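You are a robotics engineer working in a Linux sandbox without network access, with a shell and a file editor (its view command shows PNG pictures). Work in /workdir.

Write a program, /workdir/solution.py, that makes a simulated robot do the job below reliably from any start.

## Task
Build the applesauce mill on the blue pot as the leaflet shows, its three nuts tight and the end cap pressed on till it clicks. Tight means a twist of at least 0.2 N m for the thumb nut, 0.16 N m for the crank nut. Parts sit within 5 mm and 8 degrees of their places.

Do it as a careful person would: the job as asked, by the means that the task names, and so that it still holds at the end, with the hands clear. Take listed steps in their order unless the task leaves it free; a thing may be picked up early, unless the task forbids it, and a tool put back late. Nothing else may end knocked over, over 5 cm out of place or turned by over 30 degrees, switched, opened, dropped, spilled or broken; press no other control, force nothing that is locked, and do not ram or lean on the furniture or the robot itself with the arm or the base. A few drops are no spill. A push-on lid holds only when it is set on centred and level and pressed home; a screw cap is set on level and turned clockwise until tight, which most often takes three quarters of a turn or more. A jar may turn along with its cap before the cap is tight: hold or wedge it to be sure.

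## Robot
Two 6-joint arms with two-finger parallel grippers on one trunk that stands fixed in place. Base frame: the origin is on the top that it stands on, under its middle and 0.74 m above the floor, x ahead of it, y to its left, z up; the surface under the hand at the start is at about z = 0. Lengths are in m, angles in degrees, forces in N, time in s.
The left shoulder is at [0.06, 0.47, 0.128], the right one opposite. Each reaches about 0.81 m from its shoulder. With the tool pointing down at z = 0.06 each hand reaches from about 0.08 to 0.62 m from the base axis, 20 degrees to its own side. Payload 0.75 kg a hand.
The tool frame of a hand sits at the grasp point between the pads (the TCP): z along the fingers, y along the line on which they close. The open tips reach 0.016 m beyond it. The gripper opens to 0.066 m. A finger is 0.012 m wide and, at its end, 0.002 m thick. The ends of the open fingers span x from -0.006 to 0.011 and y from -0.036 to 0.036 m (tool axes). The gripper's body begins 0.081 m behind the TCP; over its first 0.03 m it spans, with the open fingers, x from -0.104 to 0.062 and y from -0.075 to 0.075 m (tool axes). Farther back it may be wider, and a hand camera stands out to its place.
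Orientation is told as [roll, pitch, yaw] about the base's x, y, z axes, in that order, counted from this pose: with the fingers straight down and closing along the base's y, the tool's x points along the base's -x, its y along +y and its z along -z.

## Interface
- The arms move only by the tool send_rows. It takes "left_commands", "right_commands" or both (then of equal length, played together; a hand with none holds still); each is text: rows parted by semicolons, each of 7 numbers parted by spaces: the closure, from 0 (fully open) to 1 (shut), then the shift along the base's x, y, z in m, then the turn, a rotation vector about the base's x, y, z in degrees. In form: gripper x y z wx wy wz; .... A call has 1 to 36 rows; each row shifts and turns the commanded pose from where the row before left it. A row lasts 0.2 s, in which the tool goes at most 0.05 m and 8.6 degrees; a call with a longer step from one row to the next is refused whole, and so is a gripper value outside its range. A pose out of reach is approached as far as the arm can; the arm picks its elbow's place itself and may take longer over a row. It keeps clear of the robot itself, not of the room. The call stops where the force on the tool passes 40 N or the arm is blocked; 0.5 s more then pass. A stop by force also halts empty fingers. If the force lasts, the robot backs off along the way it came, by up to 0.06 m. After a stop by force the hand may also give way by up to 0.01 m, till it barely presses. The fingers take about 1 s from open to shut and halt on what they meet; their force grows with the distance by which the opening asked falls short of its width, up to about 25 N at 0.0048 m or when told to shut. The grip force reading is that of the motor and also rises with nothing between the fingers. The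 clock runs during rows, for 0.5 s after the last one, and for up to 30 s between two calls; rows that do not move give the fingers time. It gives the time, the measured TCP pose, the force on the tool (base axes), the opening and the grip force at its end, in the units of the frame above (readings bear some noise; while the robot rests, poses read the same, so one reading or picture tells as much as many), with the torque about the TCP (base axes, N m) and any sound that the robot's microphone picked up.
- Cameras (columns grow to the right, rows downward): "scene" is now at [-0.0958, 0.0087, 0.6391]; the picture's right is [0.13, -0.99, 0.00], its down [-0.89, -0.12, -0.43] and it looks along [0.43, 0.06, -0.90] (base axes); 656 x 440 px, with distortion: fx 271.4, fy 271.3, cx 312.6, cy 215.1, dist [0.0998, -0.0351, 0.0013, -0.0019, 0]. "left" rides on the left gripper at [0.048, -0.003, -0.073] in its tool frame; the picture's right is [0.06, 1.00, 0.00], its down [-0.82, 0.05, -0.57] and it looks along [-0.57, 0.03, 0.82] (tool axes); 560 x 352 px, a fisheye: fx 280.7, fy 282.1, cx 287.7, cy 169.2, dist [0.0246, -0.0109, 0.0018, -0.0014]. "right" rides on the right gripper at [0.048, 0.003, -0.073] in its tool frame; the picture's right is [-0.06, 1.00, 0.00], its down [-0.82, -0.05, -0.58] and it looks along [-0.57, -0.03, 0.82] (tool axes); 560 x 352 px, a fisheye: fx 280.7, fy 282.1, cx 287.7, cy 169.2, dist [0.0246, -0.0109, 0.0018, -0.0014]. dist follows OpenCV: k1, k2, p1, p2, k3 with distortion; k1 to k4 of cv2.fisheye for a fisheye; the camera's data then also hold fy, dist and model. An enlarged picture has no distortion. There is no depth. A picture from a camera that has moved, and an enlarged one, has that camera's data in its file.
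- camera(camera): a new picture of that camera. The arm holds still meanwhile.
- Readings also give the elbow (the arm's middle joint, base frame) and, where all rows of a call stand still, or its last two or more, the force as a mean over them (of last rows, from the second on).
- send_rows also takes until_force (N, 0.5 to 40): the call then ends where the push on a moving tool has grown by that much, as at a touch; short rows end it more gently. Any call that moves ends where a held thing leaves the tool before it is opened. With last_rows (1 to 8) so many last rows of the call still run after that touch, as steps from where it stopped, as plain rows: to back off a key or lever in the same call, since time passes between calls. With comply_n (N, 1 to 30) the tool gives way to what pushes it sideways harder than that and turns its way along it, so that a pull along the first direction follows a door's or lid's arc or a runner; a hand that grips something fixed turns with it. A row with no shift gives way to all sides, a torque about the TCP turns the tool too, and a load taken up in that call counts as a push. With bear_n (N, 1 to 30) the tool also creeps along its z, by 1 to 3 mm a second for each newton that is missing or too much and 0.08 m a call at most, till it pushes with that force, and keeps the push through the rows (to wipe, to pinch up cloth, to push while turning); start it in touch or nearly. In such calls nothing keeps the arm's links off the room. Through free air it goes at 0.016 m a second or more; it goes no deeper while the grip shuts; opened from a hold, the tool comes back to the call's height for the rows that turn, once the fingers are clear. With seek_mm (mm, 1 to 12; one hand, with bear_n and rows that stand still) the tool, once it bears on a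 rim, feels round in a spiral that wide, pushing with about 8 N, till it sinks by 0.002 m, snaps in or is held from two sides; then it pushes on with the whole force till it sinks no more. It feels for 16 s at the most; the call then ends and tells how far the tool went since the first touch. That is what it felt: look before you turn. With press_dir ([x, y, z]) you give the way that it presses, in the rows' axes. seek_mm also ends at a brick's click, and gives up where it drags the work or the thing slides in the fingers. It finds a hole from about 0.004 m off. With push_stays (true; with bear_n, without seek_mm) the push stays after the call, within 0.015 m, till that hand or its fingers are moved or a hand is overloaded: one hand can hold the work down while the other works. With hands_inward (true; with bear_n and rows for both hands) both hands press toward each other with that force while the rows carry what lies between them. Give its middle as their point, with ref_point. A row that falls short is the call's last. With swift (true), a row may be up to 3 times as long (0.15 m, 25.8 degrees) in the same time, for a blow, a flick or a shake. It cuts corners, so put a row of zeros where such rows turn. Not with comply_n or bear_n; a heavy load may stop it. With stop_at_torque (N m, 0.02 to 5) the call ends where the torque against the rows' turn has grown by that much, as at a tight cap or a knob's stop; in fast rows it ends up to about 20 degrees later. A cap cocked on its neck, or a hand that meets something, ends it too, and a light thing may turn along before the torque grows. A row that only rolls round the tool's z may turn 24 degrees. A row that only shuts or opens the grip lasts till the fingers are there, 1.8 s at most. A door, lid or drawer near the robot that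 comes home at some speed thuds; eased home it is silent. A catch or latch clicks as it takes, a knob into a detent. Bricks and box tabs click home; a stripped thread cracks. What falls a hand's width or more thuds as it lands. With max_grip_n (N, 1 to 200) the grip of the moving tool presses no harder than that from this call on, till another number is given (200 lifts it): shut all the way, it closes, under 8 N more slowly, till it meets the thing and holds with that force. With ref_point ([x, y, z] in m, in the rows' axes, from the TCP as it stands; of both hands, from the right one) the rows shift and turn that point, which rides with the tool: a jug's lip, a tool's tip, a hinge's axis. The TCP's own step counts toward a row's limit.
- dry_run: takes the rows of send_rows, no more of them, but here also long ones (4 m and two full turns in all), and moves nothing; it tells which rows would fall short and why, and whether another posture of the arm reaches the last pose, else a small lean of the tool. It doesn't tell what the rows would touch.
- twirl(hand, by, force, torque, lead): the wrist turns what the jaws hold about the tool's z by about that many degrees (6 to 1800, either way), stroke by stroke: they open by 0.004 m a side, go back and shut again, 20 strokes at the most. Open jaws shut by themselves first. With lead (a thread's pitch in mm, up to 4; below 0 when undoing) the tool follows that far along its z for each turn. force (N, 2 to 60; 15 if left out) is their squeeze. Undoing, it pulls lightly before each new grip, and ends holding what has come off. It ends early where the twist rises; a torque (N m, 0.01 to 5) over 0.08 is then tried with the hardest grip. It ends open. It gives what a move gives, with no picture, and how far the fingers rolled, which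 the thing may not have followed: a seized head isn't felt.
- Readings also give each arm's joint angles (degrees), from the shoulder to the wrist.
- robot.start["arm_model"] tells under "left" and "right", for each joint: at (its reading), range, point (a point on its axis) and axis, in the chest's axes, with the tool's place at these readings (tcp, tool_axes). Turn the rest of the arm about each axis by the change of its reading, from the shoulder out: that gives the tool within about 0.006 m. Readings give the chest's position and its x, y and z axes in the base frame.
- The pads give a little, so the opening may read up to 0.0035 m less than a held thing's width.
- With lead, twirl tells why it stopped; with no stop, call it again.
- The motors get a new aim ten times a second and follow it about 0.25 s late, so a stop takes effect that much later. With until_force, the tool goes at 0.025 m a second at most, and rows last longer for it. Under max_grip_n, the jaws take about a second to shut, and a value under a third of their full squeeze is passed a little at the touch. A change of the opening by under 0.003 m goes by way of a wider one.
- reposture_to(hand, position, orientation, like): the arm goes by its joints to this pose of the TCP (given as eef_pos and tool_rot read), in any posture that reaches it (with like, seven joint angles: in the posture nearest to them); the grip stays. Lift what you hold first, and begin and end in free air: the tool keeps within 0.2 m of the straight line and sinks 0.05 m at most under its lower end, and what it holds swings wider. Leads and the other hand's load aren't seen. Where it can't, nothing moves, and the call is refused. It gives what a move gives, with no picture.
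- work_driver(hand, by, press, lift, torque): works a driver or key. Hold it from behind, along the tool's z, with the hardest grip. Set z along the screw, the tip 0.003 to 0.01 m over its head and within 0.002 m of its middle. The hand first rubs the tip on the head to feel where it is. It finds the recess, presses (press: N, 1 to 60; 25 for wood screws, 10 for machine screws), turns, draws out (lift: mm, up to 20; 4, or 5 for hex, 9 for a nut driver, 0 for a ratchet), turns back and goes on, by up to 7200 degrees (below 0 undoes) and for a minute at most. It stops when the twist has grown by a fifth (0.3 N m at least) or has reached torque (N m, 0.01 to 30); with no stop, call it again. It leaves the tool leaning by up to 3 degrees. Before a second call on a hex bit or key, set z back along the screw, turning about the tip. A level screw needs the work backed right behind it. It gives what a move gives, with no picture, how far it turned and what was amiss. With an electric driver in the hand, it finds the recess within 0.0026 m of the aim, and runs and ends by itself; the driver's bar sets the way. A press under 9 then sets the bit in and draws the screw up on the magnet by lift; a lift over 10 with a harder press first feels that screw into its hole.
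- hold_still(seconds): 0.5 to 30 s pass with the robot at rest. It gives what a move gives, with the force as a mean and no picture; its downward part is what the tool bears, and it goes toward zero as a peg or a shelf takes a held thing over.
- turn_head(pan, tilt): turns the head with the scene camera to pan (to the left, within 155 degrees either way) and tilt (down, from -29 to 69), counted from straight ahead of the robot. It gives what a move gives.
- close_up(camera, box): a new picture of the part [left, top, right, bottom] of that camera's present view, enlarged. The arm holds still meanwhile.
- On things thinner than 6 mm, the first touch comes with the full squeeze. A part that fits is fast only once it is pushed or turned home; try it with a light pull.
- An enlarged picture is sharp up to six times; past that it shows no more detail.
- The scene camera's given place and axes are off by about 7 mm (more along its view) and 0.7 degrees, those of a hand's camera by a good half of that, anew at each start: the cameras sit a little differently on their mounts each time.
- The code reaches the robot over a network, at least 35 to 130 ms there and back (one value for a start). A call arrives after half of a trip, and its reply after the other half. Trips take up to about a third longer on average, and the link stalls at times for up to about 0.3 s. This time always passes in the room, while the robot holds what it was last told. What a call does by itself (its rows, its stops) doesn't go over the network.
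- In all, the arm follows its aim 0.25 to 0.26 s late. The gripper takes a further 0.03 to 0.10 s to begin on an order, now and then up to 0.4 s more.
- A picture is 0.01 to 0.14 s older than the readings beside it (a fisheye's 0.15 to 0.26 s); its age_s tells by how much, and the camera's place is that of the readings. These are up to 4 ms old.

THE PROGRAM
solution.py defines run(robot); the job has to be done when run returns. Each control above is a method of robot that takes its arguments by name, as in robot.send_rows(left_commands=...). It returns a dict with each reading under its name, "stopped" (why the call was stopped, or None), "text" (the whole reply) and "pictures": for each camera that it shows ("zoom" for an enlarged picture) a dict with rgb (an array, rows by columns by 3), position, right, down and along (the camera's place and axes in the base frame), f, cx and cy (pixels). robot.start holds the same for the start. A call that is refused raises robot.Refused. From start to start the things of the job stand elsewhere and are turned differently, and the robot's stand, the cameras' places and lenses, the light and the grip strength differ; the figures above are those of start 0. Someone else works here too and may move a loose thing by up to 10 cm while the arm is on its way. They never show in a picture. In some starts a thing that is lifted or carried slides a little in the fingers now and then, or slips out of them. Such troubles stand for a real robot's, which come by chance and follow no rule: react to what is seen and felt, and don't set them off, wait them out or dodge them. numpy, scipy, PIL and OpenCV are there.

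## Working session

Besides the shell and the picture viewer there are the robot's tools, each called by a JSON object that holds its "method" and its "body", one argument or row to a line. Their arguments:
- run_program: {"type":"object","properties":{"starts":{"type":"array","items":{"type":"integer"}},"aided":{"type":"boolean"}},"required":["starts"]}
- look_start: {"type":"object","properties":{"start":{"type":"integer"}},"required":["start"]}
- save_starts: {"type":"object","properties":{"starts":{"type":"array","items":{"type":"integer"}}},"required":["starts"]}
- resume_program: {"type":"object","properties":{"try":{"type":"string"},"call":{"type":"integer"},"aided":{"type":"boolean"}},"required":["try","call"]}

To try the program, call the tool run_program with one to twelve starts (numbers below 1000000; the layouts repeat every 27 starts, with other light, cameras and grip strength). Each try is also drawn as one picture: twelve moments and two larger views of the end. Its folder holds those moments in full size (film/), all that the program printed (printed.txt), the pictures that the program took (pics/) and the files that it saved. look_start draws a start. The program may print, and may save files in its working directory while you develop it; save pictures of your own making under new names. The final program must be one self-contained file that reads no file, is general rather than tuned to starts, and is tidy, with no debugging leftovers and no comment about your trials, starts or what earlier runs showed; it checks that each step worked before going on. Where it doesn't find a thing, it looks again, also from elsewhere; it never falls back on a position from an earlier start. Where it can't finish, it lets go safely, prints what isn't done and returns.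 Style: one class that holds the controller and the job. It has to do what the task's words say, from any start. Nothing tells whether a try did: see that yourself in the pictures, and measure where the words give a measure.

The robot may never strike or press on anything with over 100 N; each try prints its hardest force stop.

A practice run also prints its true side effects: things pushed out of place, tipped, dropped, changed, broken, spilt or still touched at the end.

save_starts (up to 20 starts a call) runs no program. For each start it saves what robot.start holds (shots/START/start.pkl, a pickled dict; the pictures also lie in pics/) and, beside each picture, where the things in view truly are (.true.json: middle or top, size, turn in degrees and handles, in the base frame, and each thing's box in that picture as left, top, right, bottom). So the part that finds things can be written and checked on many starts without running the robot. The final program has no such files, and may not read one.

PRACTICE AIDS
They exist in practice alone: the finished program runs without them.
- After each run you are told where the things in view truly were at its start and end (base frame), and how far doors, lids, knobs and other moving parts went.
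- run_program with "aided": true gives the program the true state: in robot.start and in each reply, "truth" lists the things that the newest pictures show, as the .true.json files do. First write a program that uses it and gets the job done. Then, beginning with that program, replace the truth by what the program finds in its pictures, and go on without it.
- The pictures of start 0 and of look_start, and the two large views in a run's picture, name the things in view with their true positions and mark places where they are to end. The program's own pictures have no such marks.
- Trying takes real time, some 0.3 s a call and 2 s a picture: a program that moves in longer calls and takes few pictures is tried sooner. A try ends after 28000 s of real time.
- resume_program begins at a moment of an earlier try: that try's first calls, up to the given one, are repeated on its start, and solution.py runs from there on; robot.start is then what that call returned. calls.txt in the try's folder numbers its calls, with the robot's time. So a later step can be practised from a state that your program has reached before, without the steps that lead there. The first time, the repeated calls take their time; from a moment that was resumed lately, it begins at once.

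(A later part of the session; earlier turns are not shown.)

```bash
cd /workdir && cat src/20_vision.py src/30_motion.py
```

```text
    # ---- Models as a camera sees them ----

    def shape(self, name):
        if name in self.HANDS:
            return [*finger(1, self.opening[name]), *finger(-1, self.opening[name]), *self.GRIPPER]
        return self.SHAPES[name]

    def things(self):
        return [name for name in self.SHAPES if name in self.local]

    @staticmethod
    def outline(shape, eye, gap):
        """Points on the creases and silhouettes, their tangents, and the same points just off the surface."""
        pieces = []

        def line(a, b, lift):
            count = int(norm(b - a) / gap + 0.7)
            points = a + (np.arange(count)[:, None] + 0.5) / max(count, 1) * (b - a)
            pieces.append((points, np.tile(unit(b - a), (count, 1)), points + lift))

        for kind, corners, extra in shape:
            if kind == 'wire':
                along = np.r_[0, np.cumsum(norm(np.diff(corners, axis=0), axis=1))]
                at = np.arange(gap / 2, along[-1], gap)
                points = np.array([np.interp(at, along, column) for column in corners.T]).T
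                tangents = unit(np.diff(corners, axis=0))[np.searchsorted(along, at) - 1]
                if extra is None:
                    pieces.append((points, tangents, points))
                else:
                    x, radius, depth = extra
                    lower = points - (0, 0, depth)
                    mouth = lower + (eye - lower) * depth / max(eye[2], depth)
                    seen = norm(mouth[:, :2] - (x, 0), axis=1) < radius
                    pieces.append((lower[seen], tangents[seen], mouth[seen]))
            elif kind == 'lathe':
                centre = extra
                sides = np.roll(corners, -1, 0) - corners
                outward = unit(sides)[:, ::-1] * (1, -1)
                view = eye - centre
                for i, (r, z) in enumerate(corners):
                    if r > 0 and outward[i] @ outward[i - 1] < 0.92:
                        a = np.linspace(0, 2 * np.pi, int(np.clip(2 * np.pi * r / gap, 8, 240)), endpoint=False)
                        radial = np.c_[np.cos(a), np.sin(a), 0 * a]
                        points, lift = centre + r * radial + (0, 0, z), 0.15 * MM * unit(outward[i] + outward[i - 1])
                        pieces.append((points, np.cross((0, 0, 1), radial), points + lift[0] * radial + (0, 0, lift[1])))
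                    if outward[i, 0] > 0.3:
                        facing = (r + outward[i, 1] / outward[i, 0] * (z - view[2])) / (norm(view[:2]) + 1e-9)
                        if abs(facing) < 0.95:
                            for a in np.arctan2(view[1], view[0]) + np.arccos(facing) * np.array([1, -1]):
                                plane = np.array([(np.cos(a), np.sin(a), 0), (0, 0, 1)])
                                start = centre + corners[i] @ plane
                                line(start, start + sides[i] @ plane, 0.15 * MM * outward[i] @ plane)
        return [np.vstack(column) for column in zip(*pieces)]

    @staticmethod
    def hidden(shape, points, eye, margin=-0.15 * MM):
        """Which points the shape hides from the eye."""
        result, ray = np.zeros(len(points), bool), eye - points
        with np.errstate(all='ignore'):
            for kind, corners, extra in shape:
                if kind in ('hull', 'screen'):
                    slope = ray @ extra[:, :3].T
                    t = (margin - points @ extra[:, :3].T - extra[:, 3]) / slope
                    result |= np.where(slope < 0, t, 0).max(1, initial=0) < np.where(slope >= 0, t, 1).min(1, initial=1)
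                elif kind == 'lathe':
                    p, (r, z), (dr, dz) = points - extra, corners.T, (np.roll(corners, -1, 0) - corners).T
                    dz = np.where(abs(dz) < 1e-6, 1e-6, dz)
                    u, v = r + (p[:, 2:] - z) * dr / dz, ray[:, 2:] * dr / dz
                    a = (ray * ray)[:, :2].sum(1, keepdims=True) - v * v
                    b = (ray * p)[:, :2].sum(1, keepdims=True) - u * v
                    root = np.sqrt(b * b - a * ((p * p)[:, :2].sum(1, keepdims=True) - u * u))
                    for t in ((root - b) / a, -(root + b) / a):
                        share = (p[:, 2:] + t * ray[:, 2:] - z) / dz
                        result |= ((t > 0) & (t < 1) & (share >= 0) & (share <= 1)).any(1)
        return result

    def in_sight(self, points, camera, but=(), eye=None):
        """Which points of the base frame no known thing and no hand hides from the camera, or from another eye."""
        result, eye = np.ones(len(points), bool), self.where(camera)[:3, 3] if eye is None else eye
        for name in (*self.HANDS, *self.things()):
            if name not in but:
                shape = self.shape(name)[:6] if camera == name + ' camera' else self.shape(name)
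                margin, back = 0.7 * MM if name in self.HANDS else -0.15 * MM, inv(self.where(name))
                result[result] = ~self.hidden(shape, moved(back, points[result]), moved(back, eye), margin)
        return result

    # ---- Pictures ----

    @staticmethod
    def given_pose(picture):
        result = pose(at=picture['position'])
        axes = np.array([picture['right'], picture['down'], picture['along']]).T
        result[:3, :3] = Rotation.from_matrix(axes).as_matrix()
        return result

    @staticmethod
    def project(picture, points):
        """The pixels of points in the camera's frame."""
        flat = points[:, :2] / np.maximum(points[:, 2:], 0.01)
        r2 = (flat * flat).sum(1, keepdims=True) + 1e-18
        if picture.get('model') == 'fisheye':
            angle = np.arctan(np.sqrt(r2))
            flat = flat * angle / np.sqrt(r2) * np.polyval([*picture['dist'][::-1], 1], angle ** 2)
        elif picture.get('model') == 'radial':
            flat = flat * np.polyval([*picture['dist'][1::-1], 1], np.minimum(r2, 2))
        return flat * (picture['f'], picture.get('fy', picture['f'])) + (picture['cx'], picture['cy'])

    @staticmethod
    def inside(picture, pixels):
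        return ((pixels > 3) & (pixels < np.array(picture['rgb'].shape[1::-1]) - 4)).all(-1)

    def take(self, camera, points=None):
        """A new picture, enlarged to the given points of the base frame; None if they are out of view."""
        lens, word = self.lens[camera], camera.split()[0]
        if points is None:
            picture = self.robot.camera(camera=word)['pictures'][word]
        else:
            size = np.array(lens['rgb'].shape[1::-1])
            pixels = self.project(lens, moved(inv(self.where(camera)), points))
            low, high = np.clip(pixels.min(0), 0, size), np.clip(pixels.max(0), 0, size)
            if (high - low).min() < 2:
                return None
            half = np.maximum((high - low) / 2, 32)
            middle = np.clip((low + high) / 2, half, size - half)
            frame = [int(round(v)) for v in (*(middle - half), *(middle + half))]
            picture = self.robot.close_up(camera=word, box=frame)['pictures']['zoom']
        if word in self.HANDS:
            self.track(word, self.given_pose(picture) @ inv(self.given_mount[word]))
        return dict(picture, camera=camera, smooth=cv2.GaussianBlur(picture['rgb'].astype(np.float32), (0, 0), 0.8))

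    @staticmethod
    def edge_field(smooth):
        """The strength of thinned edges, from 0 to 1, and the cosine and sine of twice their normal's angle."""
        level = cv2.blur(smooth, (5, 5)) + 25
        gx, gy = (cv2.Sobel(smooth, -1, i, 1 - i, scale=1 / 8) / level for i in (1, 0))
        cos, sin = (cv2.GaussianBlur(g.mean(2), (0, 0), 0.7) for g in (gx * gx - gy * gy, 2 * gx * gy))
        power = np.hypot(cos, sin) + 1e-12
        return power / (power + 0.015 ** 2) * (power / cv2.dilate(power, np.ones((3, 3)))) ** 2, cos / power, sin / power

    def edge_maps(self, picture, slack):
        """For each of 12 directions, how well an edge within some pixels of slack supports an outline point."""
        if 'edges' not in picture:
            strength, cos, sin = self.edge_field(picture['smooth'])
            picture['edges'] = [(strength * np.clip(cos * np.cos(a) + sin * np.sin(a), 0, 1) ** 3).astype(np.float32)
                                for a in np.arange(12) * np.pi / 6]
        if slack not in picture:
            disc = cv2.getStructuringElement(cv2.MORPH_ELLIPSE, (2 * slack + 1,) * 2)
            maps = np.array([cv2.GaussianBlur(cv2.dilate(e, disc), (0, 0), 0.6 * slack + 0.6) for e in picture['edges']])
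            picture[slack] = maps - 0.5 * maps.mean(0)
        return picture[slack]

    def nearest_edges(self, picture, pixels, normals, reach):
        """For each outline point, the distance along its normal to the likeliest edge, and that edge's strength."""
        at, along = np.arange(-reach - 1, reach + 1.1, 0.5), normals[:, ::-1] * (1, -1)
        lines = [((pixels + o * along)[:, None] + at[:, None] * normals[:, None]).astype(np.float32) for o in (-2, 0, 2)]
        colours = [cv2.remap(picture['smooth'], line, None, cv2.INTER_CUBIC, borderMode=cv2.BORDER_REPLICATE)
                   for line in lines]
        colour = np.mean(colours, 0)
        slope = colour[:, 2:] - colour[:, :-2]
        steep = norm(slope, axis=2)
        before, here, after = steep[:, :-2], steep[:, 1:-1], steep[:, 2:]
        askew = norm(np.diff(colours, axis=0), axis=3).mean(0)[:, 2:-2] / (here + 1e-6)
        contrast = norm(slope / (colour[:, 1:-1] + 25), axis=2)[:, 1:-1]
        peak = (here >= before) & (here > after) & (contrast > 0.01)
        offset = (at[2:-2] + 0.25 * (before - after) / np.minimum(before - 2 * here + after, -1e-9)) * peak
        strength = contrast ** 2 / (contrast ** 2 + 0.035 ** 2) * peak / (1 + askew ** 4)
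        best = np.arange(len(pixels)), (strength * contrast ** 0.3 * np.exp(-2 * (at[2:-2] / reach) ** 2)).argmax(1)
        return offset[best], strength[best] * self.inside(picture, pixels)

    def traced(self, picture, T, points, tangents):
        """An outline's pixels, their normals, the bins of those, and how the pixels move with the pose."""
        pixels = self.project(picture, moved(T, points))
        normals = unit(self.project(picture, moved(T, points + 1e-4 * tangents)) - pixels)[:, ::-1] * (1, -1)
        motion = [(self.project(picture, moved(T @ twist(e), points)) - pixels) / 1e-6 for e in 1e-6 * np.eye(6)]
        return pixels, normals, np.round(bearing(normals.T) / 15).astype(int) % 12, np.stack(motion, 2)

    def visible_outline(self, picture, name, T, border=0):
        camera, eye = picture['camera'], inv(T)[:3, 3]
        points, tangents, lifted = self.outline(self.shape(name), eye, 4 * norm(eye) / picture['f'])
        pixels = self.project(picture, moved(T, points))
        keep = ((pixels > 3 - border) & (pixels < np.array(picture['rgb'].shape[1::-1]) - 4 + border)).all(1)
        if name not in self.HANDS:
            keep[keep] = ~self.hidden(self.shape(name), lifted[keep], eye)
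        keep[keep] = self.in_sight(moved(self.where(camera) @ T, lifted[keep]), camera, but=[name])
        return points[keep], tangents[keep]

    def coarse_fit(self, picture, outline, T, covariance):
        """Slides the outline over the picture, then lets a shrinking cloud of poses find the best one."""
        points, tangents = (column[::len(column) // 300 + 1] for column in outline)
        pixels, normals, bins, motion = self.traced(picture, T, points, tangents)
        height, width = picture['rgb'].shape[:2]
        slide, prior = motion.mean(0), inv(covariance)
        range_2d = slide @ covariance @ slide.T + 2 * np.eye(2)
        gain = covariance @ slide.T @ inv(range_2d)
        across = np.einsum('ij,ijk->ik', normals, motion)
        warp = np.sqrt(abs(np.einsum('ij,jk,ik->i', across, covariance - gain @ slide @ covariance, across).mean()))
        reach, slack = int(min(3.5 * np.sqrt(range_2d.max()), 220)), 1 if warp < 3 else 3
        maps, side = self.edge_maps(picture, slack), 2 * reach + 1
        score = np.zeros((side, side), np.float32)
        for (x, y), direction in zip(np.round(pixels).astype(int) - reach, bins):
            x0, y0, x1, y1 = max(x, 0), max(y, 0), min(x + side, width), min(y + side, height)
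            if x0 < x1 and y0 < y1:
                score[y0 - y:y1 - y, x0 - x:x1 - x] += maps[direction, y0:y1, x0:x1]
        slides = np.stack(np.meshgrid(*[np.arange(side) - reach] * 2), 2).reshape(-1, 2)
        best = gain @ slides[np.argmax(score.ravel() / len(bins) - 0.004 * (slides @ inv(range_2d) * slides).sum(1))]
        cloud = inv(prior + slide.T @ slide / (1 + warp) ** 2)
        for slack in [slack] * 4 + [1] * 3 + [0] * 4:
            steps = self.random.standard_normal((300, 6)) @ np.linalg.cholesky(cloud + 1e-13 * np.eye(6)).T
            pixels, _, bins, _ = self.traced(picture, T @ twist(best), points, tangents)
            x, y = np.round(pixels[:, :, None] + motion @ steps.T).astype(int).transpose(1, 2, 0)
            score = self.edge_maps(picture, slack)[bins, y.clip(0, height - 1), x.clip(0, width - 1)].mean(1)
            elite = steps[np.argsort(0.002 * ((best + steps) @ prior * (best + steps)).sum(1) - score)[:30]]
            best, cloud = best + elite.mean(0), 0.3 * cloud + 0.7 * elite.T @ elite / 30
        return best

    def fit(self, picture, name, T, covariance):
        """Fits a model that is expected at pose T in the camera's frame; None if too little of it is in view."""
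        outline = self.visible_outline(picture, name, T, border=20)
        if len(outline[0]) < 16:
            return None
        step = self.coarse_fit(picture, outline, T, covariance)
        outline = self.visible_outline(picture, name, T @ twist(step))
        if len(outline[0]) < 16:
            return None
        variance = 0.3 ** 2 + (0.12 * MM * picture['f'] / norm(moved(T, outline[0]), axis=1)) ** 2
        for reach in (3, 3, 2, 2, 2):
            pixels, normals, _, motion = self.traced(picture, T @ twist(step), *outline)
            offset, strength = self.nearest_edges(picture, pixels, normals, reach)
            across = np.einsum('ij,ijk->ik', normals, motion)
            weight = strength / (1 + (2 * offset / reach) ** 2) ** 2 * min(1, 30 / len(offset)) / variance
            information = across.T @ (weight[:, None] * across)
            pull = across.T @ (weight * offset) + information @ step
            step = np.linalg.solve(information + inv(covariance), pull)
        support = strength * (abs(offset) < 1.3)
        return dict(pose=T @ twist(step), information=information, pull=pull, quality=support.mean(), pixels=pixels,
                    support=support, surprise=np.sqrt(step @ inv(covariance) @ step))

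    def measure(self, picture, name, roomy=False):
        """Fits a known thing and, if it is there, learns from that. Tells whether it is, or None if it can't be seen."""
        camera = picture['camera']
        expected, doubt = self.where(name, camera), self.doubt(name, camera)
        found = self.fit(picture, name, expected, doubt)
        if found is None:
            return None
        if roomy and (found['quality'] < 0.85 or found['surprise'] > 4):
            leeway = self.leeway(name)
            tries = [self.fit(picture, name, expected, doubt + leeway) for _ in range(2)]
            shifted = max(filter(None, tries), key=lambda fit: fit['quality'], default=None)
            handicap = np.interp(found['surprise'], (3.5, 4, 5.5, 6), (0.1, 0, -0.04, -1))
            if shifted and shifted['quality'] > max(found['quality'] + handicap, 0.5):
                self.loosen(name, leeway * max(1, shifted['surprise'] / 2) ** (0 if self.parent[name] else 4))
                found = shifted
        plain = found['quality'] > 0.8 and len(found['support']) > 100
        there = bool(found['quality'] > 0.42 and found['surprise'] < (10 if plain else 6))
        if there:
            self.learn(name, camera, found['information'], found['pull'])
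        return there

    def leeway(self, name):
        """How far a thing may have moved unnoticed, in the fingers or where it stands."""
        if self.parent[name] in self.HANDS:
            pivot = adjoint(inv(self.local[name]) @ shift(*self.PAD))
            return pivot @ spread((4, 0.3, 4), (2, 8, 2)) @ pivot.T
        turn = 8 if name not in self.PARTS or self.PARTS[name].period else 0
        return spread((2, 2, 3), (2, 2, turn)) if self.parent[name] else spread((6, 6, 0), (0, 0, turn))

    def around(self, name, radius=0.012):
        """Points round a thing, with a margin."""
        points = moved(self.where(name), self.skins[name][::7])
        return (points + radius * np.vstack([np.eye(3), -np.eye(3)])[:, None]).reshape(-1, 3)

    def refind(self, picture, name, frame, changes, leeway, poor=0.54):
        """If a thing fits poorly, tries these changes of a frame that carries it, and keeps one that is clearly better."""
        camera, before, covariance = picture['camera'], self.local[frame], self.cov.copy()

        def evidence(change, level=0.55):
            self.local[frame] = before @ change
            found = self.fit(picture, name, self.where(name, camera), self.doubt(name, camera))
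            return (found['support'] - level).sum() if found else 0

        if evidence(np.eye(4), poor) < 0:
            self.loosen(frame, leeway)
            scores = [evidence(change) for change in changes]
            if max(scores) > max(evidence(np.eye(4)), 0) * 1.3 + 10:
                self.local[frame] = before @ changes[np.argmax(scores)]
                return
        self.local[frame], self.cov = before, covariance

    def regain(self, camera, name):
        """Looks for a part that has slid or swung a long way in the fingers. Tells whether it is still there."""
        picture, pads = self.take(camera, self.around(name, 0.02)), inv(self.local[name]) @ shift(*self.PAD)
        slips = [shift(z=-drop * MM) @ pads @ pose((0, swing, 0)) @ inv(pads)
                 for drop, swing in itertools.product(range(0, 36, 7), range(-30, 31, 15))]
        self.refind(picture, name, name, slips, self.leeway(name) + spread(0, (0, 0, 15 * (name == 'spindle'))))
        return self.measure(picture, name, roomy=True)

    def look(self, camera, name, margin=0.012, landmarks=()):
        """Takes a picture of a thing and measures the landmarks and the thing in it. Tells which of them are there."""
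        picture = self.take(camera, self.around(name, margin))
        names, there = [n for n in landmarks if n != name] + [name], {}
        for n in names:
            if picture and n in ('bar', 'crank') and n in self.mill():
                turns = [spin(a - self.PARTS[n].period / 2) for a in range(0, self.PARTS[n].period, 9)]
                self.refind(picture, n, self.parent[n], turns, spread((2, 2, 0), (0, 0, 4)))
            elif picture and n in ('bar', 'crank') and n == name:
                slides = [shift(x) for x in np.arange(-0.1, 0.101, 0.01)]
                self.refind(picture, n, n, slides, spread((5, 2, 0), (0, 0, 2)), poor=0.75)
            there[n] = picture and self.measure(picture, n, roomy=n in (name, 'crank'))
        if there[name] is False and camera == f'{self.parent[name]} camera':
            there[name] = self.regain(camera, name)
        return there

    # ---- Motion ----

    @staticmethod
    def reading(reply, hand):
        turn = Rotation.from_euler('xyz', reply[hand + '_tool_rot'], degrees=True).as_rotvec(degrees=True)
        return pose(turn, reply[hand + '_eef_pos']) @ pose((0, 180, 0))

    def note(self, reply):
        for hand in self.HANDS:
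            self.track(hand, self.reading(reply, hand))
            self.opening[hand], self.joints[hand] = reply[hand + '_opening'], reply[hand + '_joint angles']
        heard = str(reply.get('heard'))
        self.clicked = (self.clicked or 'snap' in heard or 'click' in heard) and 'pop' not in heard
        return reply

    def reset_aim(self, hand):
        """Gives the arm its aim outright, so that it is known exactly; rows only ever change it."""
        tool = self.links(hand, self.aim[hand])[3]
        turn = Rotation.from_matrix((tool @ self.DOWN)[:3, :3]).as_euler('xyz', degrees=True)
        self.note(self.robot.reposture_to(hand=hand, position=tool[:3, 3].tolist(), orientation=turn.tolist(),
                                          like=self.joints[hand]))

    def slack(self, posture):
        """How far each joint's aim has to lead against gravity, and how much farther till friction lets it follow."""
        reach = np.sin(np.radians(np.cumsum(posture[[1, 2, 4]]))) @ (self.UPPER_ARM, self.FOREARM, self.WRIST / 3)
        return np.array([0, 0.28 - 3.4 * reach, -0.4, 0, 0, 0]), np.array([0.16, 0.25 + 1.6 * reach, 0.4, 0.12, 0.15, 0.1])

    def lead(self, hand):
        """How far each joint's aim is ahead of the joint; beyond the joint's play, this tells of a contact."""
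        posture = self.posture(hand, self.read[hand])
        return self.aim[hand] - self.droop[hand] - self.slack(posture)[0] - posture

    def relax(self, hand):
        self.send(hand, [self.aim[hand] - self.lead(hand)], rest=1)

    @staticmethod
    def row(closure, step):
        return ' '.join(f'{v:.5f}' for v in (closure, *step))

    def send(self, hand, aims, rest=2):
        """Leads the arm's aim through these postures, in rows of a permitted length."""
        steps = []
        for a, b in zip([self.aim[hand], *aims], aims):
            for count in itertools.count(1):
                tools = [self.links(hand, posture)[3] for posture in np.linspace(a, b, count + 1)]
                pieces = [step_between(*pair) for pair in zip(tools, tools[1:])]
                if all(norm(piece[:3]) < 0.045 and norm(piece[3:]) < 8.4 for piece in pieces):
                    break
            steps += pieces
            self.aim[hand] = b
        return self.play(hand, steps + [np.zeros(6)] * rest)

    def roll(self, hand, angle, pace):
        """Turns the last joint alone, clockwise as seen from the wrist. Gives the torque against that."""
        count, axis = int(abs(angle) / pace) + 1, self.links(hand, self.aim[hand])[3][:3, 2]
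        self.aim[hand] = self.aim[hand] + (0, 0, 0, 0, 0, angle)
        reply = self.play(hand, [np.r_[0, 0, 0, axis * angle / count]] * count)
        return -self.read[hand][:3, 2] @ reply[hand + '_ft_torque']

    def play(self, hand, steps):
        rows = [self.row(self.closure[hand], step) for step in steps]
        for first in range(0, len(rows), 36):
            reply = self.note(self.robot.send_rows(**{hand + '_commands': ';'.join(rows[first:first + 36])}))
            if reply['stopped']:
                raise Mishap(f"the {hand} arm was stopped: {reply['stopped']}")
        return reply

    def follow(self, hand, tools, free=True, rest=2):
        """Takes the hand through these true poses, leading each joint by its play. Free moves teach the droop."""
        last, lead, aims = self.posture(hand, self.read[hand]), self.lead(hand), []
        for tool in tools:
            posture = np.minimum(self.posture(hand, self.as_read(hand, tool)), self.JOINT_RANGE[:, 1] + (8, 4, 5, 20, 2, 6))
            sag, play = self.slack(posture)
            lead = np.clip(lead + 4 * (posture - last), -play, play)
            aims.append(posture + self.droop[hand] + sag + lead)
            last = posture
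        reply = self.send(hand, aims, rest)
        lead, play = self.lead(hand), self.slack(last)[1]
        if abs(lead).max() > 9:
            raise Mishap(f'the {hand} arm falls short of its goal')
        if free:
            self.droop[hand] += lead - np.clip(lead, -play, play)
        return reply
```

```bash
cd /workdir && cat src/60_job.py
```

```text
    # ---- Handling ----

    def travel(self, hand, goal):
        self.droop[hand] *= 0.5
        self.follow(hand, self.route(hand, goal), rest=4)

    def park(self, hand):
        side = np.sign(self.shoulder[hand][1])
        goal = self.tool_at(self.shoulder[hand] + (0.2, 0.12 * side, 0.13), 31 * side)
        if norm(step_between(self.where(hand), goal)[:3]) > 0.05:
            self.travel(hand, goal)
            self.reset_aim(hand)

    def park_both(self):
        for hand in self.HANDS:
            self.park(hand)

    def other(self, hand):
        return self.HANDS[hand == 'left']

    def use(self, hand):
        self.park(self.other(hand))

    def open_to(self, hand, opening):
        self.closure[hand] = max(0.0, 1 - opening / self.WIDEST)

    def learn_mount(self, hand):
        """The fingers show how the camera sits on the hand."""
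        camera, corners = hand + ' camera', list(itertools.product((-0.03, 0.03), (-0.05, 0.05), (0, 0.02)))
        picture, fits = self.take(camera, moved(self.where(hand), corners)), []
        for offset in itertools.product((0, -0.008, 0.008), repeat=3):
            self.add_frame(camera, hand, self.given_mount[hand] @ shift(*offset), spread(5, 0.4))
            fits.append((self.fit(picture, hand, self.where(hand, camera), self.doubt(hand, camera)), self.local[camera]))
        found, self.local[camera] = max(fits, key=lambda fit: fit[0]['quality'] if fit[0] else 0)
        if not found or found['quality'] < 0.85 - 0.04 * self.setbacks:
            raise Mishap(f'the {hand} camera does not show the fingers plainly')
        self.learn(hand, camera, found['information'], found['pull'])

    def settle(self, hand, goal, tolerance, tries=3):
        for _ in range(tries):
            if norm(step_between(self.where(hand), goal)[:3] * (1, 1, 0.7)) < tolerance:
                break
            self.follow(hand, self.line(self.where(hand), goal, 0.01), rest=1)

    def near(self, name, distance):
        """The thing and the things round it, the large ones first."""
        names = [n for n in self.things() if n in ('pot', 'holder', *self.PARTS) and norm((self.where(n) - self.where(name))[:2, 3]) < distance]
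        return sorted(names, key=lambda n: -len(self.skins[n]))

    def drawn_up(self, hand, tool, height):
        """The tool drawn up by a height, within the plane between its fingers."""
        way = (0, 0, 1) - tool[2, 1] * tool[:3, 1]
        return self.raised(hand, shift(*way[:2] * height / way[2]) @ tool, tool[2, 3] + height)

    def headroom(self, name, grasp):
        """How far the open fingers have to rise from a grasp to be clear of the part."""
        points = self.skins[name] - moved(grasp, self.PAD)
        return points[norm(points[:, :2], axis=1) < 0.02, 2].max(initial=0) + 0.012

    def withdraw(self, hand):
        """Draws the hand up till its fingers and its load are clear of all that is under them."""
        tool = self.where(hand)
        points = moved(tool, np.vstack([self.load(hand), self.skin(self.shape(hand)[:6], 0.006)]))
        rise = (np.maximum(self.relief()[2][self.cells(points)], 0) - points[:, 2]).max() + 0.015
        if rise > 0:
            self.follow(hand, self.line(tool, self.drawn_up(hand, tool, rise), 0.007))

    def pick(self, hand, name, grasp):
        clear = self.headroom(name, grasp)

        def over(height):
            return self.drawn_up(hand, self.where(name) @ grasp, height)

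        def check(*view):
            if not self.look(hand + ' camera', name, *view)[name]:
                self.lose(name)
                raise Mishap(f'the {name} is not where it was')

        self.use(hand)
        self.open_to(hand, self.WIDEST)
        self.travel(hand, self.raised(hand, over(clear + 0.01) @ shift(z=-0.05)))
        self.loosen(self.chain(name)[-1], 0.03 * self.leeway(self.chain(name)[-1]))
        check(0.04, self.near(name, 0.12))
        self.open_to(hand, self.gap(name))
        self.follow(hand, self.line(self.where(hand), over(clear + 0.003), 0.015), rest=3)
        check()
        self.settle(hand, over(clear - 0.003), 0.003, 2)
        self.settle(hand, over(0.002), 0.001, 1)
        self.settle(hand, over(0), 0.001)
        self.closure[hand] = 1.0
        self.send(hand, [])
        self.origin[name] = self.where(name)
        self.attach(name, hand)
        self.loosen(name, spread((0.7, 1.5, 0.7), (2, 2, 2 if self.PARTS[name].period else 0)), grasp @ shift(*self.PAD))
        tool = self.where(hand)
        self.follow(hand, self.line(tool, self.raised(hand, tool, tool[2, 3] + 0.028), 0.007), rest=3)
        if self.empty(hand) or not self.look(hand + ' camera', name)[name]:
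            raise Mishap(f'the {name} is not in the fingers')
        self.leave_base(hand)
        self.withdraw(hand)

    def leave_base(self, hand):
        """Draws a wide load away from the arm's own base, which it would brush as it rises."""
        tool = self.where(hand)
        outward = (moved(tool, self.load(hand)) - self.shoulder[hand])[:, :2]
        lack = 0.135 - norm(outward, axis=1).min()
        if lack > 0.01:
            self.follow(hand, self.line(tool, shift(*lack * unit(outward.mean(0)), lack / 3) @ tool, 0.01))

    def empty(self, hand):
        return self.opening[hand] < 0.0008

    def release(self, hand, name, parent):
        rise = self.headroom(name, self.where(hand, name)) + 0.02
        self.relax(hand)
        self.open_to(hand, self.gap(name))
        self.attach(name, parent)
        self.send(hand, [], rest=1)
        self.follow(hand, self.line(self.where(hand), self.drawn_up(hand, self.where(hand), rise), 0.01), rest=3)

    def mill(self):
        return [name for name in ('pot', *self.PARTS) if name in self.local and 'pot' in self.chain(name)]

    def unsettle(self):
        """Work on the mill shifts its parts within their play."""
        self.loosen('pot', spread((1, 1, 0), (0, 0, 0.2)))
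        for name in self.mill()[1:]:
            part, T = self.PARTS[name], self.local[name]
            play = {'collar': 1, 'bowl': 0.8, 'sieve': 0.7, 'spring': 1.2, 'grip': 0.5}.get(name, 0.3)
            turn = {'bowl': 2, 'spindle': 5, 'paddle': 2.5, 'bar': 0.3, 'crank': 2.5}.get(name, 0.1)
            tilt = {'spindle': 1.2, 'paddle': 1.5, 'washer': 2, 'bush': 1, 'crank': 2, 'grip': 1, 'cap': 2}.get(name, 0.2)
            kept = np.array([name in ('collar', 'bowl', 'sieve')] * 2 + [name in (*self.TORQUES, 'cap')])
            rest = pose((0, 0, bearing(T[:, 0])), np.where(kept, T[:3, 3], np.multiply(part.seat, MM)))
            if name == 'spindle' and 'bush' not in self.mill():
                rest[:3, :3] = T[:3, :3]
            elif name == 'crank':
                # The crank hangs down toward its pin till its nut draws it straight.
                rest = rest @ pose((0, np.interp(self.thread['crank nut'], (0, 2), (2.7, 9.5)), 0))
            self.add_frame(name, part.base, rest, spread((play, play, 1 if kept[2] else 0.4), (tilt, tilt, turn)))

    def carrying(self, hand, name, height):
        """The tool's pose that puts the held part at a height in mm over its seat."""
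        return self.where('seat') @ shift(z=height * MM) @ self.where(hand, name)

    def offset(self, name):
        """Where the part is, counted from its seat: three lengths in mm and three angles."""
        return step_between(np.eye(4), self.where(name, 'seat')) / (MM, MM, MM, 1, 1, 1)

    def landmarks(self):
        """The parts of the mill whose edges are plain enough to steer by, the plainest first."""
        names = set(self.mill()) - ({'collar', 'sieve', 'spring'} if 'paddle' in self.mill() else set())
        return sorted(names, key=lambda n: (n != 'bar', n == 'pot', -len(self.skins[n])))

    def watch(self, hand, name, margin):
        if self.parent[name] == hand:
            self.loosen(name, self.leeway(name) * 0.003)
        return self.look(hand + ' camera', name, margin, self.landmarks())

    def view_share(self, hand, tool, points):
        """The share of these points that the hand's camera would see from a pose, past the fingers and their load."""
        camera, points = hand + ' camera', moved(self.where(hand) @ inv(tool), points)
        pixels = self.project(self.lens[camera], moved(inv(self.where(camera)), points))
        others = [name for name in (*self.HANDS, *self.things()) if hand not in self.chain(name)]
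        return (self.inside(self.lens[camera], pixels) & self.in_sight(points, camera, others)).mean()

    def vantage(self, hand, name, height, thrift):
        """The pose near the one over the seat in which the part hides least of what it is to go on."""
        part, relief, load = self.PARTS[name], self.relief()[[2, 2, 2, 3, 4]], self.load(hand)
        points = self.skins[part.base]
        points = points[(points[:, 2] > points[:, 2].max() - 0.012) & (norm((points - np.multiply(part.seat, MM))[:, :2], axis=1) < 0.1)]
        points = moved(self.where(part.base), self.random.choice(points, 150)) + self.random.normal(0, 0.002, (150, 3))
        over, views = self.carrying(hand, name, height), []
        for distance, a in [(0, 0), *itertools.product((0.012, 0.022, 0.04, 0.06), range(0, 360, 45))]:
            tool = self.raised(hand, shift(*spin(a + bearing(over[:, 1]))[:2, 0] * distance) @ over)
            views.append((self.view_share(hand, tool, points) - thrift * distance
                          - 0.004 * self.strain(hand, tool, self.opening[hand], 0, relief, load), tool))
        return max(views, key=lambda view: view[0])[1]

    def sight(self, hand, name):
        """Holds the part near its place and looks at both."""
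        entry = self.PARTS[name].entry
        self.travel(hand, self.vantage(hand, name, entry + 30, 4))
        self.unsettle()
        views = [self.watch(hand, name, 0.08)]
        self.follow(hand, self.line(self.where(hand), self.vantage(hand, name, entry + 16, 12), 0.01))
        views += [self.look('scene camera', name, 0.04, self.landmarks()), self.watch(hand, name, 0.045)]
        for thing in (name, self.landmarks()[0], *({self.PARTS[name].base} - {'spindle', 'bowl'})):
            if self.empty(hand) or not any(view[thing] for view in views):
                raise Mishap(f'the {thing} is not where it should be')
        if self.joint_room(self.posture(hand, self.as_read(hand, self.carrying(hand, name, entry + 8))))[3:].min() < -2:
            raise Mishap(f'the {name} sits askew in the fingers')

    def line_up(self, hand, name, height):
        """Brings the part exactly over its seat, just above a height."""
        for above in (10, 7, 5, 3.5, 2.5, 2, 2):
            self.follow(hand, self.line(self.where(hand), self.carrying(hand, name, height + above), 0.008), rest=1)
            offset = self.offset(name)
            if above < 6 and norm(offset[:2]) + abs(offset[5]) * (name == 'bar') < 0.6:
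                break

    def sink(self, hand, name, end):
        """Lowers the part toward a height over its seat, till it is there or sinks no more."""
        for stride in itertools.chain((5, 7), itertools.repeat(9)):
            height = self.offset(name)[2]
            goal = max(height - stride, end - 3)
            self.follow(hand, self.line(self.where(hand), self.carrying(hand, name, goal), 0.0046), False, rest=1)
            now = self.offset(name)[2]
            if now < end + 0.7 or (now > height - 1.5 and stride > 5) or self.clicked:
                return

    def stir(self, hand, name):
        """Rubs the part round on the rim that it has caught on, till it sinks into the hole. Tells whether it did."""
        height = self.offset(name)[2]
        tool = self.carrying(hand, name, height - 3.5)
        for radius in (0.8, 1.3, 1.9, 2.6):
            self.follow(hand, [shift(*spin(a)[:2, 0] * radius * MM) @ tool for a in range(0, 360, 30)], False, rest=0)
            if self.offset(name)[2] < height - 1.5:
                return True
        return False

    def insert(self, hand, name, height, end):
        """Lowers the held part from a height over its seat. Where it catches, it is lifted and tried a little aside."""
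        for attempt in range(16):
            if attempt % 3 == 0 and height > self.PARTS[name].entry - 3:
                self.sight(hand, name)
            seat, size = self.local['seat'], np.sqrt(attempt // 2 * (1 + self.setbacks))
            turn = size * (-1) ** attempt * {'bar': 0.3, 'paddle': 3.5, 'crank': 3.5}.get(name, 0)
            self.local['seat'] = seat @ spin(137 * attempt) @ shift(0.6 * size * MM) @ spin(turn - 137 * attempt)
            self.line_up(hand, name, height)
            self.sink(hand, name, end)
            self.local['seat'] = seat
            if name == 'bush' and end + 3.5 < self.offset(name)[2] < 12 and self.stir(hand, name):
                self.sink(hand, name, end)
            self.unsettle()
            if not (self.watch(hand, name, 0.04)[name] or self.clicked or self.watch(hand, name, 0.03)[name]):
                raise Mishap(f'the {name} has shifted in the fingers')
            height = self.offset(name)[2]
            if height < end + 3.5 or self.clicked:
                return
            self.follow(hand, self.line(self.where(hand), shift(z=0.008) @ self.where(hand), 0.004), False, rest=1)
        raise Mishap(f'the {name} does not go onto its seat')

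    def seats(self, name):
        """The poses on its base that a part may take."""
        part = self.PARTS[name]
        seat = shift(*np.multiply(part.seat, MM))
        if name == 'bowl':
            seat = seat @ spin(self.outward('pot') + 90 - self.heading('collar'))
        elif name == 'crank':
            seat = seat @ spin(90 * round((self.heading('paddle') - self.heading('spindle')) / 90))
        step = 15 if not part.period or name == 'spindle' else 90 if name == 'paddle' else 180
        return [seat @ spin(a) for a in range(0, 360, step)]

    def heading(self, name):
        return bearing(self.where(name)[:, 0])

    def outward(self, name):
        """The bearing of a thing from the left shoulder."""
        return bearing(self.where(name)[:3, 3] - self.shoulder['left'])

    def relay_spot(self, name):
        """A free place on the table that both hands reach, and the part's turn there."""
        heights, best = self.relief(but=[name])[0], []
        free, tall, known = (cv2.distanceTransform(mask.astype(np.uint8), cv2.DIST_L2, 5) * self.CELL
                             for mask in (heights < 0, heights < 0.06, self.unknown == 0))
        for x, y, a in itertools.product(np.arange(0.08, 0.45, 0.015), np.arange(-0.2, 0.2, 0.015),
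                                         range(0, self.PARTS[name].period or 1, 30)):
            place = pose((0, 0, a), (x, y, 0))
            cells = self.cells(moved(place, self.skins[name][::9]))
            reach = {hand: norm((place[:3, 3] - self.shoulder[hand])[:2]) for hand in self.HANDS}
            if free[cells].min() > 0.012:
                best.append((min(free[cells].min(), known[cells].min() + 0.01, 0.04) + 0.3 * min(tall[self.cells(place[None, :3, 3])][0], 0.1)
< truncated lines 274-291 >
...     places = [place for place in places if place[2, 3] < 0.01 and self.vacant(name, place)]
            places = [place @ spin(a) for place in places + self.relay_spot(name)[:60:4] for a in range(0, 360, period or 30)]
        self.origin[name] = min(places, key=lambda place: self.strain(
            hand, place @ self.where(hand, name), self.gap(name), 0.03, relief))
        self.set_down(hand, name, self.origin[name])
        self.park(hand)
        self.forget(name)

    def relay(self, name, ends=None):
        """Puts a part down in the table's middle, where the left hand can take it on to one of the ends."""
        part, moves = self.PARTS[name], [(np.inf, None, None, None)]
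        tilts = np.add(self.TILTS, 5 * (self.setbacks % 3))
        for place in self.relay_spot(name)[:40:4] if name != 'spindle' else ():
            places = [place @ spin(a) for a in range(0, 360, part.period or 15)]
            onward = self.best_move('left', name, [place], ends or places, (part.entry + 12) * MM, self.tilts(name)[:2])[0]
            moves += [(move[0] + onward, *move[1:]) for move in
                      (self.best_move(hand, name, [self.where(name)], places, 0.03, tilts) for hand in self.HANDS)]
        cost, hand, grasp, place = min(moves, key=lambda move: move[0])
        if cost < np.inf:
            self.pick(hand, name, grasp)
            self.set_down(hand, name, place)
        return cost < np.inf

    def make_room(self):
        """Sets those parts aside that the finished mill would keep the hands from."""
        for name in [name for name in self.near('pot', 0.25) if name in list(self.PARTS)[2:]]:
            self.add_frame('finished mill', 'pot', np.eye(4), spread(0, 0))
            relief = self.relief(but=[name, 'bowl'])
            self.forget('finished mill')
            picks = [self.options(hand, name, [self.where(name)], 0.03, self.TILTS, relief) for hand in self.HANDS]
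            if min(cost for cost, _, _ in itertools.chain(*picks)) > 18:
                self.relay(name)

    def tilts(self, name):
        """The tilts with which a part may be fitted: a nut is held upright, ready to be turned."""
        return self.TILTS[:1 if name in self.TORQUES else None]

    def fetch(self, name):
        """Gets the part into the hand that is to fit it, if need be by way of the table's middle. Gives that hand."""
        part = self.PARTS[name]
        hands, rise = self.HANDS if name in ('collar', 'bowl', 'spindle') else ['left'], (part.entry + 12) * MM
        if self.parent[name] in self.HANDS:
            hand, relief = self.parent[name], self.relief()
            self.add_frame('seat', part.base, min(self.seats(name), key=lambda seat: self.strain(
                hand, self.where(part.base) @ seat @ self.where(hand, name), self.gap(name), rise, relief)), spread(0, 0))
            return hand
        for relayed in (False, True):
            ends = [self.where(part.base) @ seat for seat in self.seats(name)]
            moves = [self.best_move(hand, name, [self.where(name)], ends, rise, self.tilts(name)) for hand in hands]
            cost, hand, grasp, end = min(moves, key=lambda move: move[0])
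            easy = cost < np.inf and (len(hands) == 2 or (lean(grasp) > 160 and cost < 60))
            if easy or relayed or not self.relay(name, ends):
                break
        if cost == np.inf:
            raise Mishap(f'no hand can bring the {name} to the mill')
        self.add_frame('seat', part.base, inv(self.where(part.base)) @ end, spread(0, 0))
        self.pick(hand, name, grasp)
        return hand

    def add_part(self, name):
        for thing in ('pot', name):
            if thing not in self.local:
                self.locate(thing)
        if name in self.mill():
            return self.inspect(name, again=True)
        hand, height = self.fetch(name), self.PARTS[name].entry
        self.clicked = False
        if name in ('washer', 'bush'):
            # Once they are on the spindle, these parts draw it to the middle, where the bar's hole is.
            self.insert(hand, name, height, 13)
            self.attach('seat', 'bar' if name == 'bush' else 'bowl')
            seat, height = self.local['seat'], 10
            self.add_frame('seat', self.parent['seat'], pose((0, 0, bearing(seat[:, 0])), (0, 0, seat[2, 3])), spread(0, 0))
        self.insert(hand, name, height, self.THREAD if name in self.TORQUES else 2 * (name == 'bush'))
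        self.release(hand, name, self.PARTS[name].base)
        self.unsettle()
        self.loosen(name, spread(1, 1.5))
        self.inspect(name, self.watch(hand, name, 0.04)[name])

    def inspect(self, name, seen=False, again=False):
        """Makes sure that a part which has been let go sits in its place."""
        proud = name in (*self.TORQUES, 'cap')
        if not (seen and proud):
            self.park_both()
            seen = self.look('scene camera', name, 0.05, self.landmarks())[name] is not False or seen
        if not seen:
            if again:
                self.lose(name)
            raise Mishap(f'the {name} is not on the mill')
        x, y, z = self.local[name][:3, 3] / MM - self.PARTS[name].seat
        if np.hypot(x, y) > 7 or z > (13 if proud else 6.5):
            self.attach(name, None)
            raise Mishap(f'the {name} does not sit right')
        self.unsettle()

    # ---- Turning things about their axes, with the left hand upright ----

    def grip_on_axis(self, name, pads, roll):
        """Grips a part of the mill at a height in mm, with the last joint at an angle and the arm relaxed."""
        def over(height):
            point = moved(self.where(name), (0, 0, (pads + height) * MM))
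            return self.tool_at(point, self.outward(name) - roll) @ shift(self.PAD[0])

        self.open_to('left', self.gap(name) + 0.002)
        if norm(step_between(self.where('left'), over(0))[:2]) > 0.01:
            self.travel('left', self.raised('left', over(40)))
        else:
            self.roll('left', self.posture('left', self.as_read('left', over(0)))[5] - self.aim['left'][5], 23)
        if step_between(over(0), self.where('left'))[2] > 0.012:
            self.watch('left', name, 0.04)
            self.settle('left', over(18), 0.002)
            self.settle('left', over(6), 0.002)
        self.unsettle()
        if not self.watch('left', name, 0.03)[name]:
            raise Mishap(f'the {name} is not between the fingers')
        self.settle('left', over(0), 0.001)
        self.closure['left'] = 1.0
        self.relax('left')
        if self.empty('left'):
            raise Mishap(f'the fingers miss the {name}')

    def let_go(self, name, rise=0.0):
        self.relax('left')
        self.open_to('left', self.gap(name) + 0.002)
        self.send('left', [], rest=1)
        if rise:
            self.follow('left', self.line(self.where('left'), self.drawn_up('left', self.where('left'), rise), 0.01))

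    def revolve(self, name, heading):
        """Turns the bar with the bowl, or the crank by its nut, to a heading."""
        handle, base = 'crank nut' if name == 'crank' else name, self.PARTS[name].base
        for _ in range(4):
            angle = wrapped(heading - self.heading(name))
            if abs(angle) < 2.5 + self.setbacks:
                return
            self.use('left')
            roll = np.clip(angle / 2 + wrapped(self.outward(name) - self.heading(name) - angle / 2, 180), -160, 160)
            self.grip_on_axis(handle, self.PARTS[handle].pads[0] + 1, roll)
            angle = roll - np.clip(roll - wrapped(heading - self.heading(name)), -160, 160)
            self.roll('left', -angle, 5)
            self.local[base] = self.local[base] @ spin(angle)
            self.let_go(handle, 0.04)
            self.unsettle()
            self.watch('left', name, 0.04)
        raise Mishap(f'the {name} does not turn')

    def align(self, name):
        """Turns the bar, or the crank, into line with the pot's handles, as the leaflet draws them."""
        near, line = (self.heading('bar'), 'pot') if name == 'bar' else (self.outward('bar') + 180, 'bar')
        self.revolve(name, near + wrapped(self.heading(line) - near, 180))

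    def pin_hold(self):
        """How the right hand stops the crank from turning: nearly level, under the left hand, with the pin in its fork."""
        return self.tool_at((0.054, 0, 0.03), 180, 80)

    def hold_crank(self):
        relief, axis = self.relief(but=['crank']), shift(*self.where('crank')[:3, 3])

        def strain(heading):
            tools = [axis @ spin(heading) @ self.pin_hold() @ shift(z=-back) for back in (0, 0.06)]
            return sum(min(self.strain('right', tool, 0.03, 0.04, relief), 500) for tool in tools)

        self.revolve('crank', min(range(0, 360, 5), key=strain))
        self.use('right')
        self.open_to('right', 0.05)
        self.travel('right', shift(z=0.015) @ self.where('crank') @ self.pin_hold() @ shift(z=-0.05))
        for back in (0.025, 0):
            self.watch('right', 'crank', 0.05)
            self.settle('right', self.where('crank') @ self.pin_hold() @ shift(z=-back), 0.002)
        self.open_to('right', 0.011)
        self.send('right', [], rest=1)

    def free_crank(self):
        self.use('right')
        self.open_to('right', 0.04)
        self.send('right', [], rest=1)
        self.follow('right', self.line(self.where('right'), self.where('right') @ shift(z=-0.06), 0.01))

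    def screw_down(self, name):
        """Runs a nut down in long strokes, then turns it step by step till it is tight, with a third to spare."""
        part, goal, idle = self.PARTS[name], 1.35 * self.TORQUES[name], [0.05]
        for _ in range(14):
            self.grip_on_axis(name, 9 - 0.4 * self.thread[name], -150)
            height = min(self.thread[name], self.local[name][2, 3] / MM - part.seat[2] + 1.2)
            turned, torque = np.clip(360 * (height - 0.6), 0, 300), 0
            self.thread[name] = max(height - 300 / 360, 0)
            if turned:
                idle.append(self.roll('left', turned, 18))
            while turned < 300 and self.opening['left'] > (part.width - 2.5) * MM:
                step = np.clip(60 * (goal - torque), 2.5, 15)
                turned, torque = turned + step, self.roll('left', step, 8) - np.median(idle)
                if torque > goal:
                    torque = np.mean([self.roll('left', 0, 1) for _ in range(3)]) - np.median(idle)
                if torque > goal:
                    self.thread[name] = 0
                    return self.let_go(name, 0.04)
            self.let_go(name)
        raise Mishap(f'the {name} does not get tight')

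    def tighten(self, name):
        if name == 'crank nut':
            self.hold_crank()
        self.screw_down(name)
        self.unsettle()
        self.watch('left', name, 0.05)
        if name == 'crank nut':
            self.free_crank()

    def press_cap(self):
        """Presses the cap on, no harder than it takes to hear it click."""
        if not self.clicked:
            self.grip_on_axis('cap', 7, wrapped(self.outward('cap') - self.heading('crank'), 180))
            start, down = self.where('left'), -self.where('crank')[:3, 2]
            for depth in np.arange(0.003, 0.026, 0.002):
                if not self.clicked:
                    self.follow('left', [shift(*down * depth) @ start], False, rest=1)
            self.let_go('cap', 0.04)
            self.unsettle()
            self.watch('left', 'cap', 0.06)
        if not self.clicked:
            raise Mishap('the cap does not click')

    # ---- The job ----

    def recover(self, for_good=False):
        """After a mishap: gets the hands clear, looks at everything afresh, and puts back what is still held."""
        self.note(self.robot.hold_still(seconds=1))
        for hand in self.HANDS:
            if self.held(hand) and self.empty(hand):
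                self.lose(self.held(hand)[0])
            self.droop[hand][:] = 0
            self.aim[hand] = self.aim[hand] - self.lead(hand)
            if not self.held(hand):
                self.open_to(hand, self.opening[hand] + 0.012)
                self.send(hand, [])
            self.reset_aim(hand)
            self.withdraw(hand)
            self.park(hand)
        if 'scene camera' in self.local:
            self.review()
        if len(self.mill()) > 1:
            self.unsettle()
            top = self.mill()[:3][-1]
            shifts = [shift(x, y) for x, y in itertools.product(np.arange(-0.1, 0.11, 0.04), repeat=2)]
            self.refind(self.take('scene camera', self.around(top, 0.1)), top, 'pot', shifts, spread((15, 15, 0), (0, 0, 5)))
            self.look('scene camera', top, 0.04, self.landmarks())
        for hand in self.HANDS:
            for name in self.held(hand):
                if for_good or name not in ('collar', 'spindle') or self.setbacks > 2:
                    self.put_back(hand, name)

    def persist(self, step, *arguments):
        """Does a step, and after a mishap does it over. Tells whether it got done."""
        for self.setbacks in range(6):
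            try:
                if self.setbacks:
                    self.recover()
                step(*arguments)
                return True
            except Exception as problem:
                self.report(problem)
        return False

    @staticmethod
    def report(problem):
        print(f'Setback: {problem}.')

    def steps(self):
        """The job's steps, each as a description, a method and its arguments."""
        yield 'find the parts', self.survey
        for name in self.PARTS:
            yield f'fit the {name}', self.add_part, name
            if name == 'collar':
                yield 'make room round the pot', self.make_room
            if name in self.TORQUES:
                yield f'tighten the {name}', self.tighten, name
            if name == 'second thumb nut':
                yield "line the bar up with the pot's handles", self.align, 'bar'
            if name == 'crank nut':
                yield 'line the crank up with the bar', self.align, 'crank'
        yield 'press the cap on', self.press_cap
        yield 'leave the crank in line with the bar', self.align, 'crank'

    def build(self):
        steps, undone = list(self.steps()), []
        while steps:
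            description, step, *arguments = steps.pop(0)
            if not self.persist(step, *arguments):
                undone.append(description)
                self.persist(self.recover, True)
                if step not in (self.align, self.make_room):
                    undone, steps = undone + [later[0] for later in steps], []
        for hand in self.HANDS:
            self.persist(self.park, hand)
        print('Not done: ' + '; '.join(undone) + '.' if undone else 'The mill is built.')


def run(robot):
    MillBuilder(robot).build()
```

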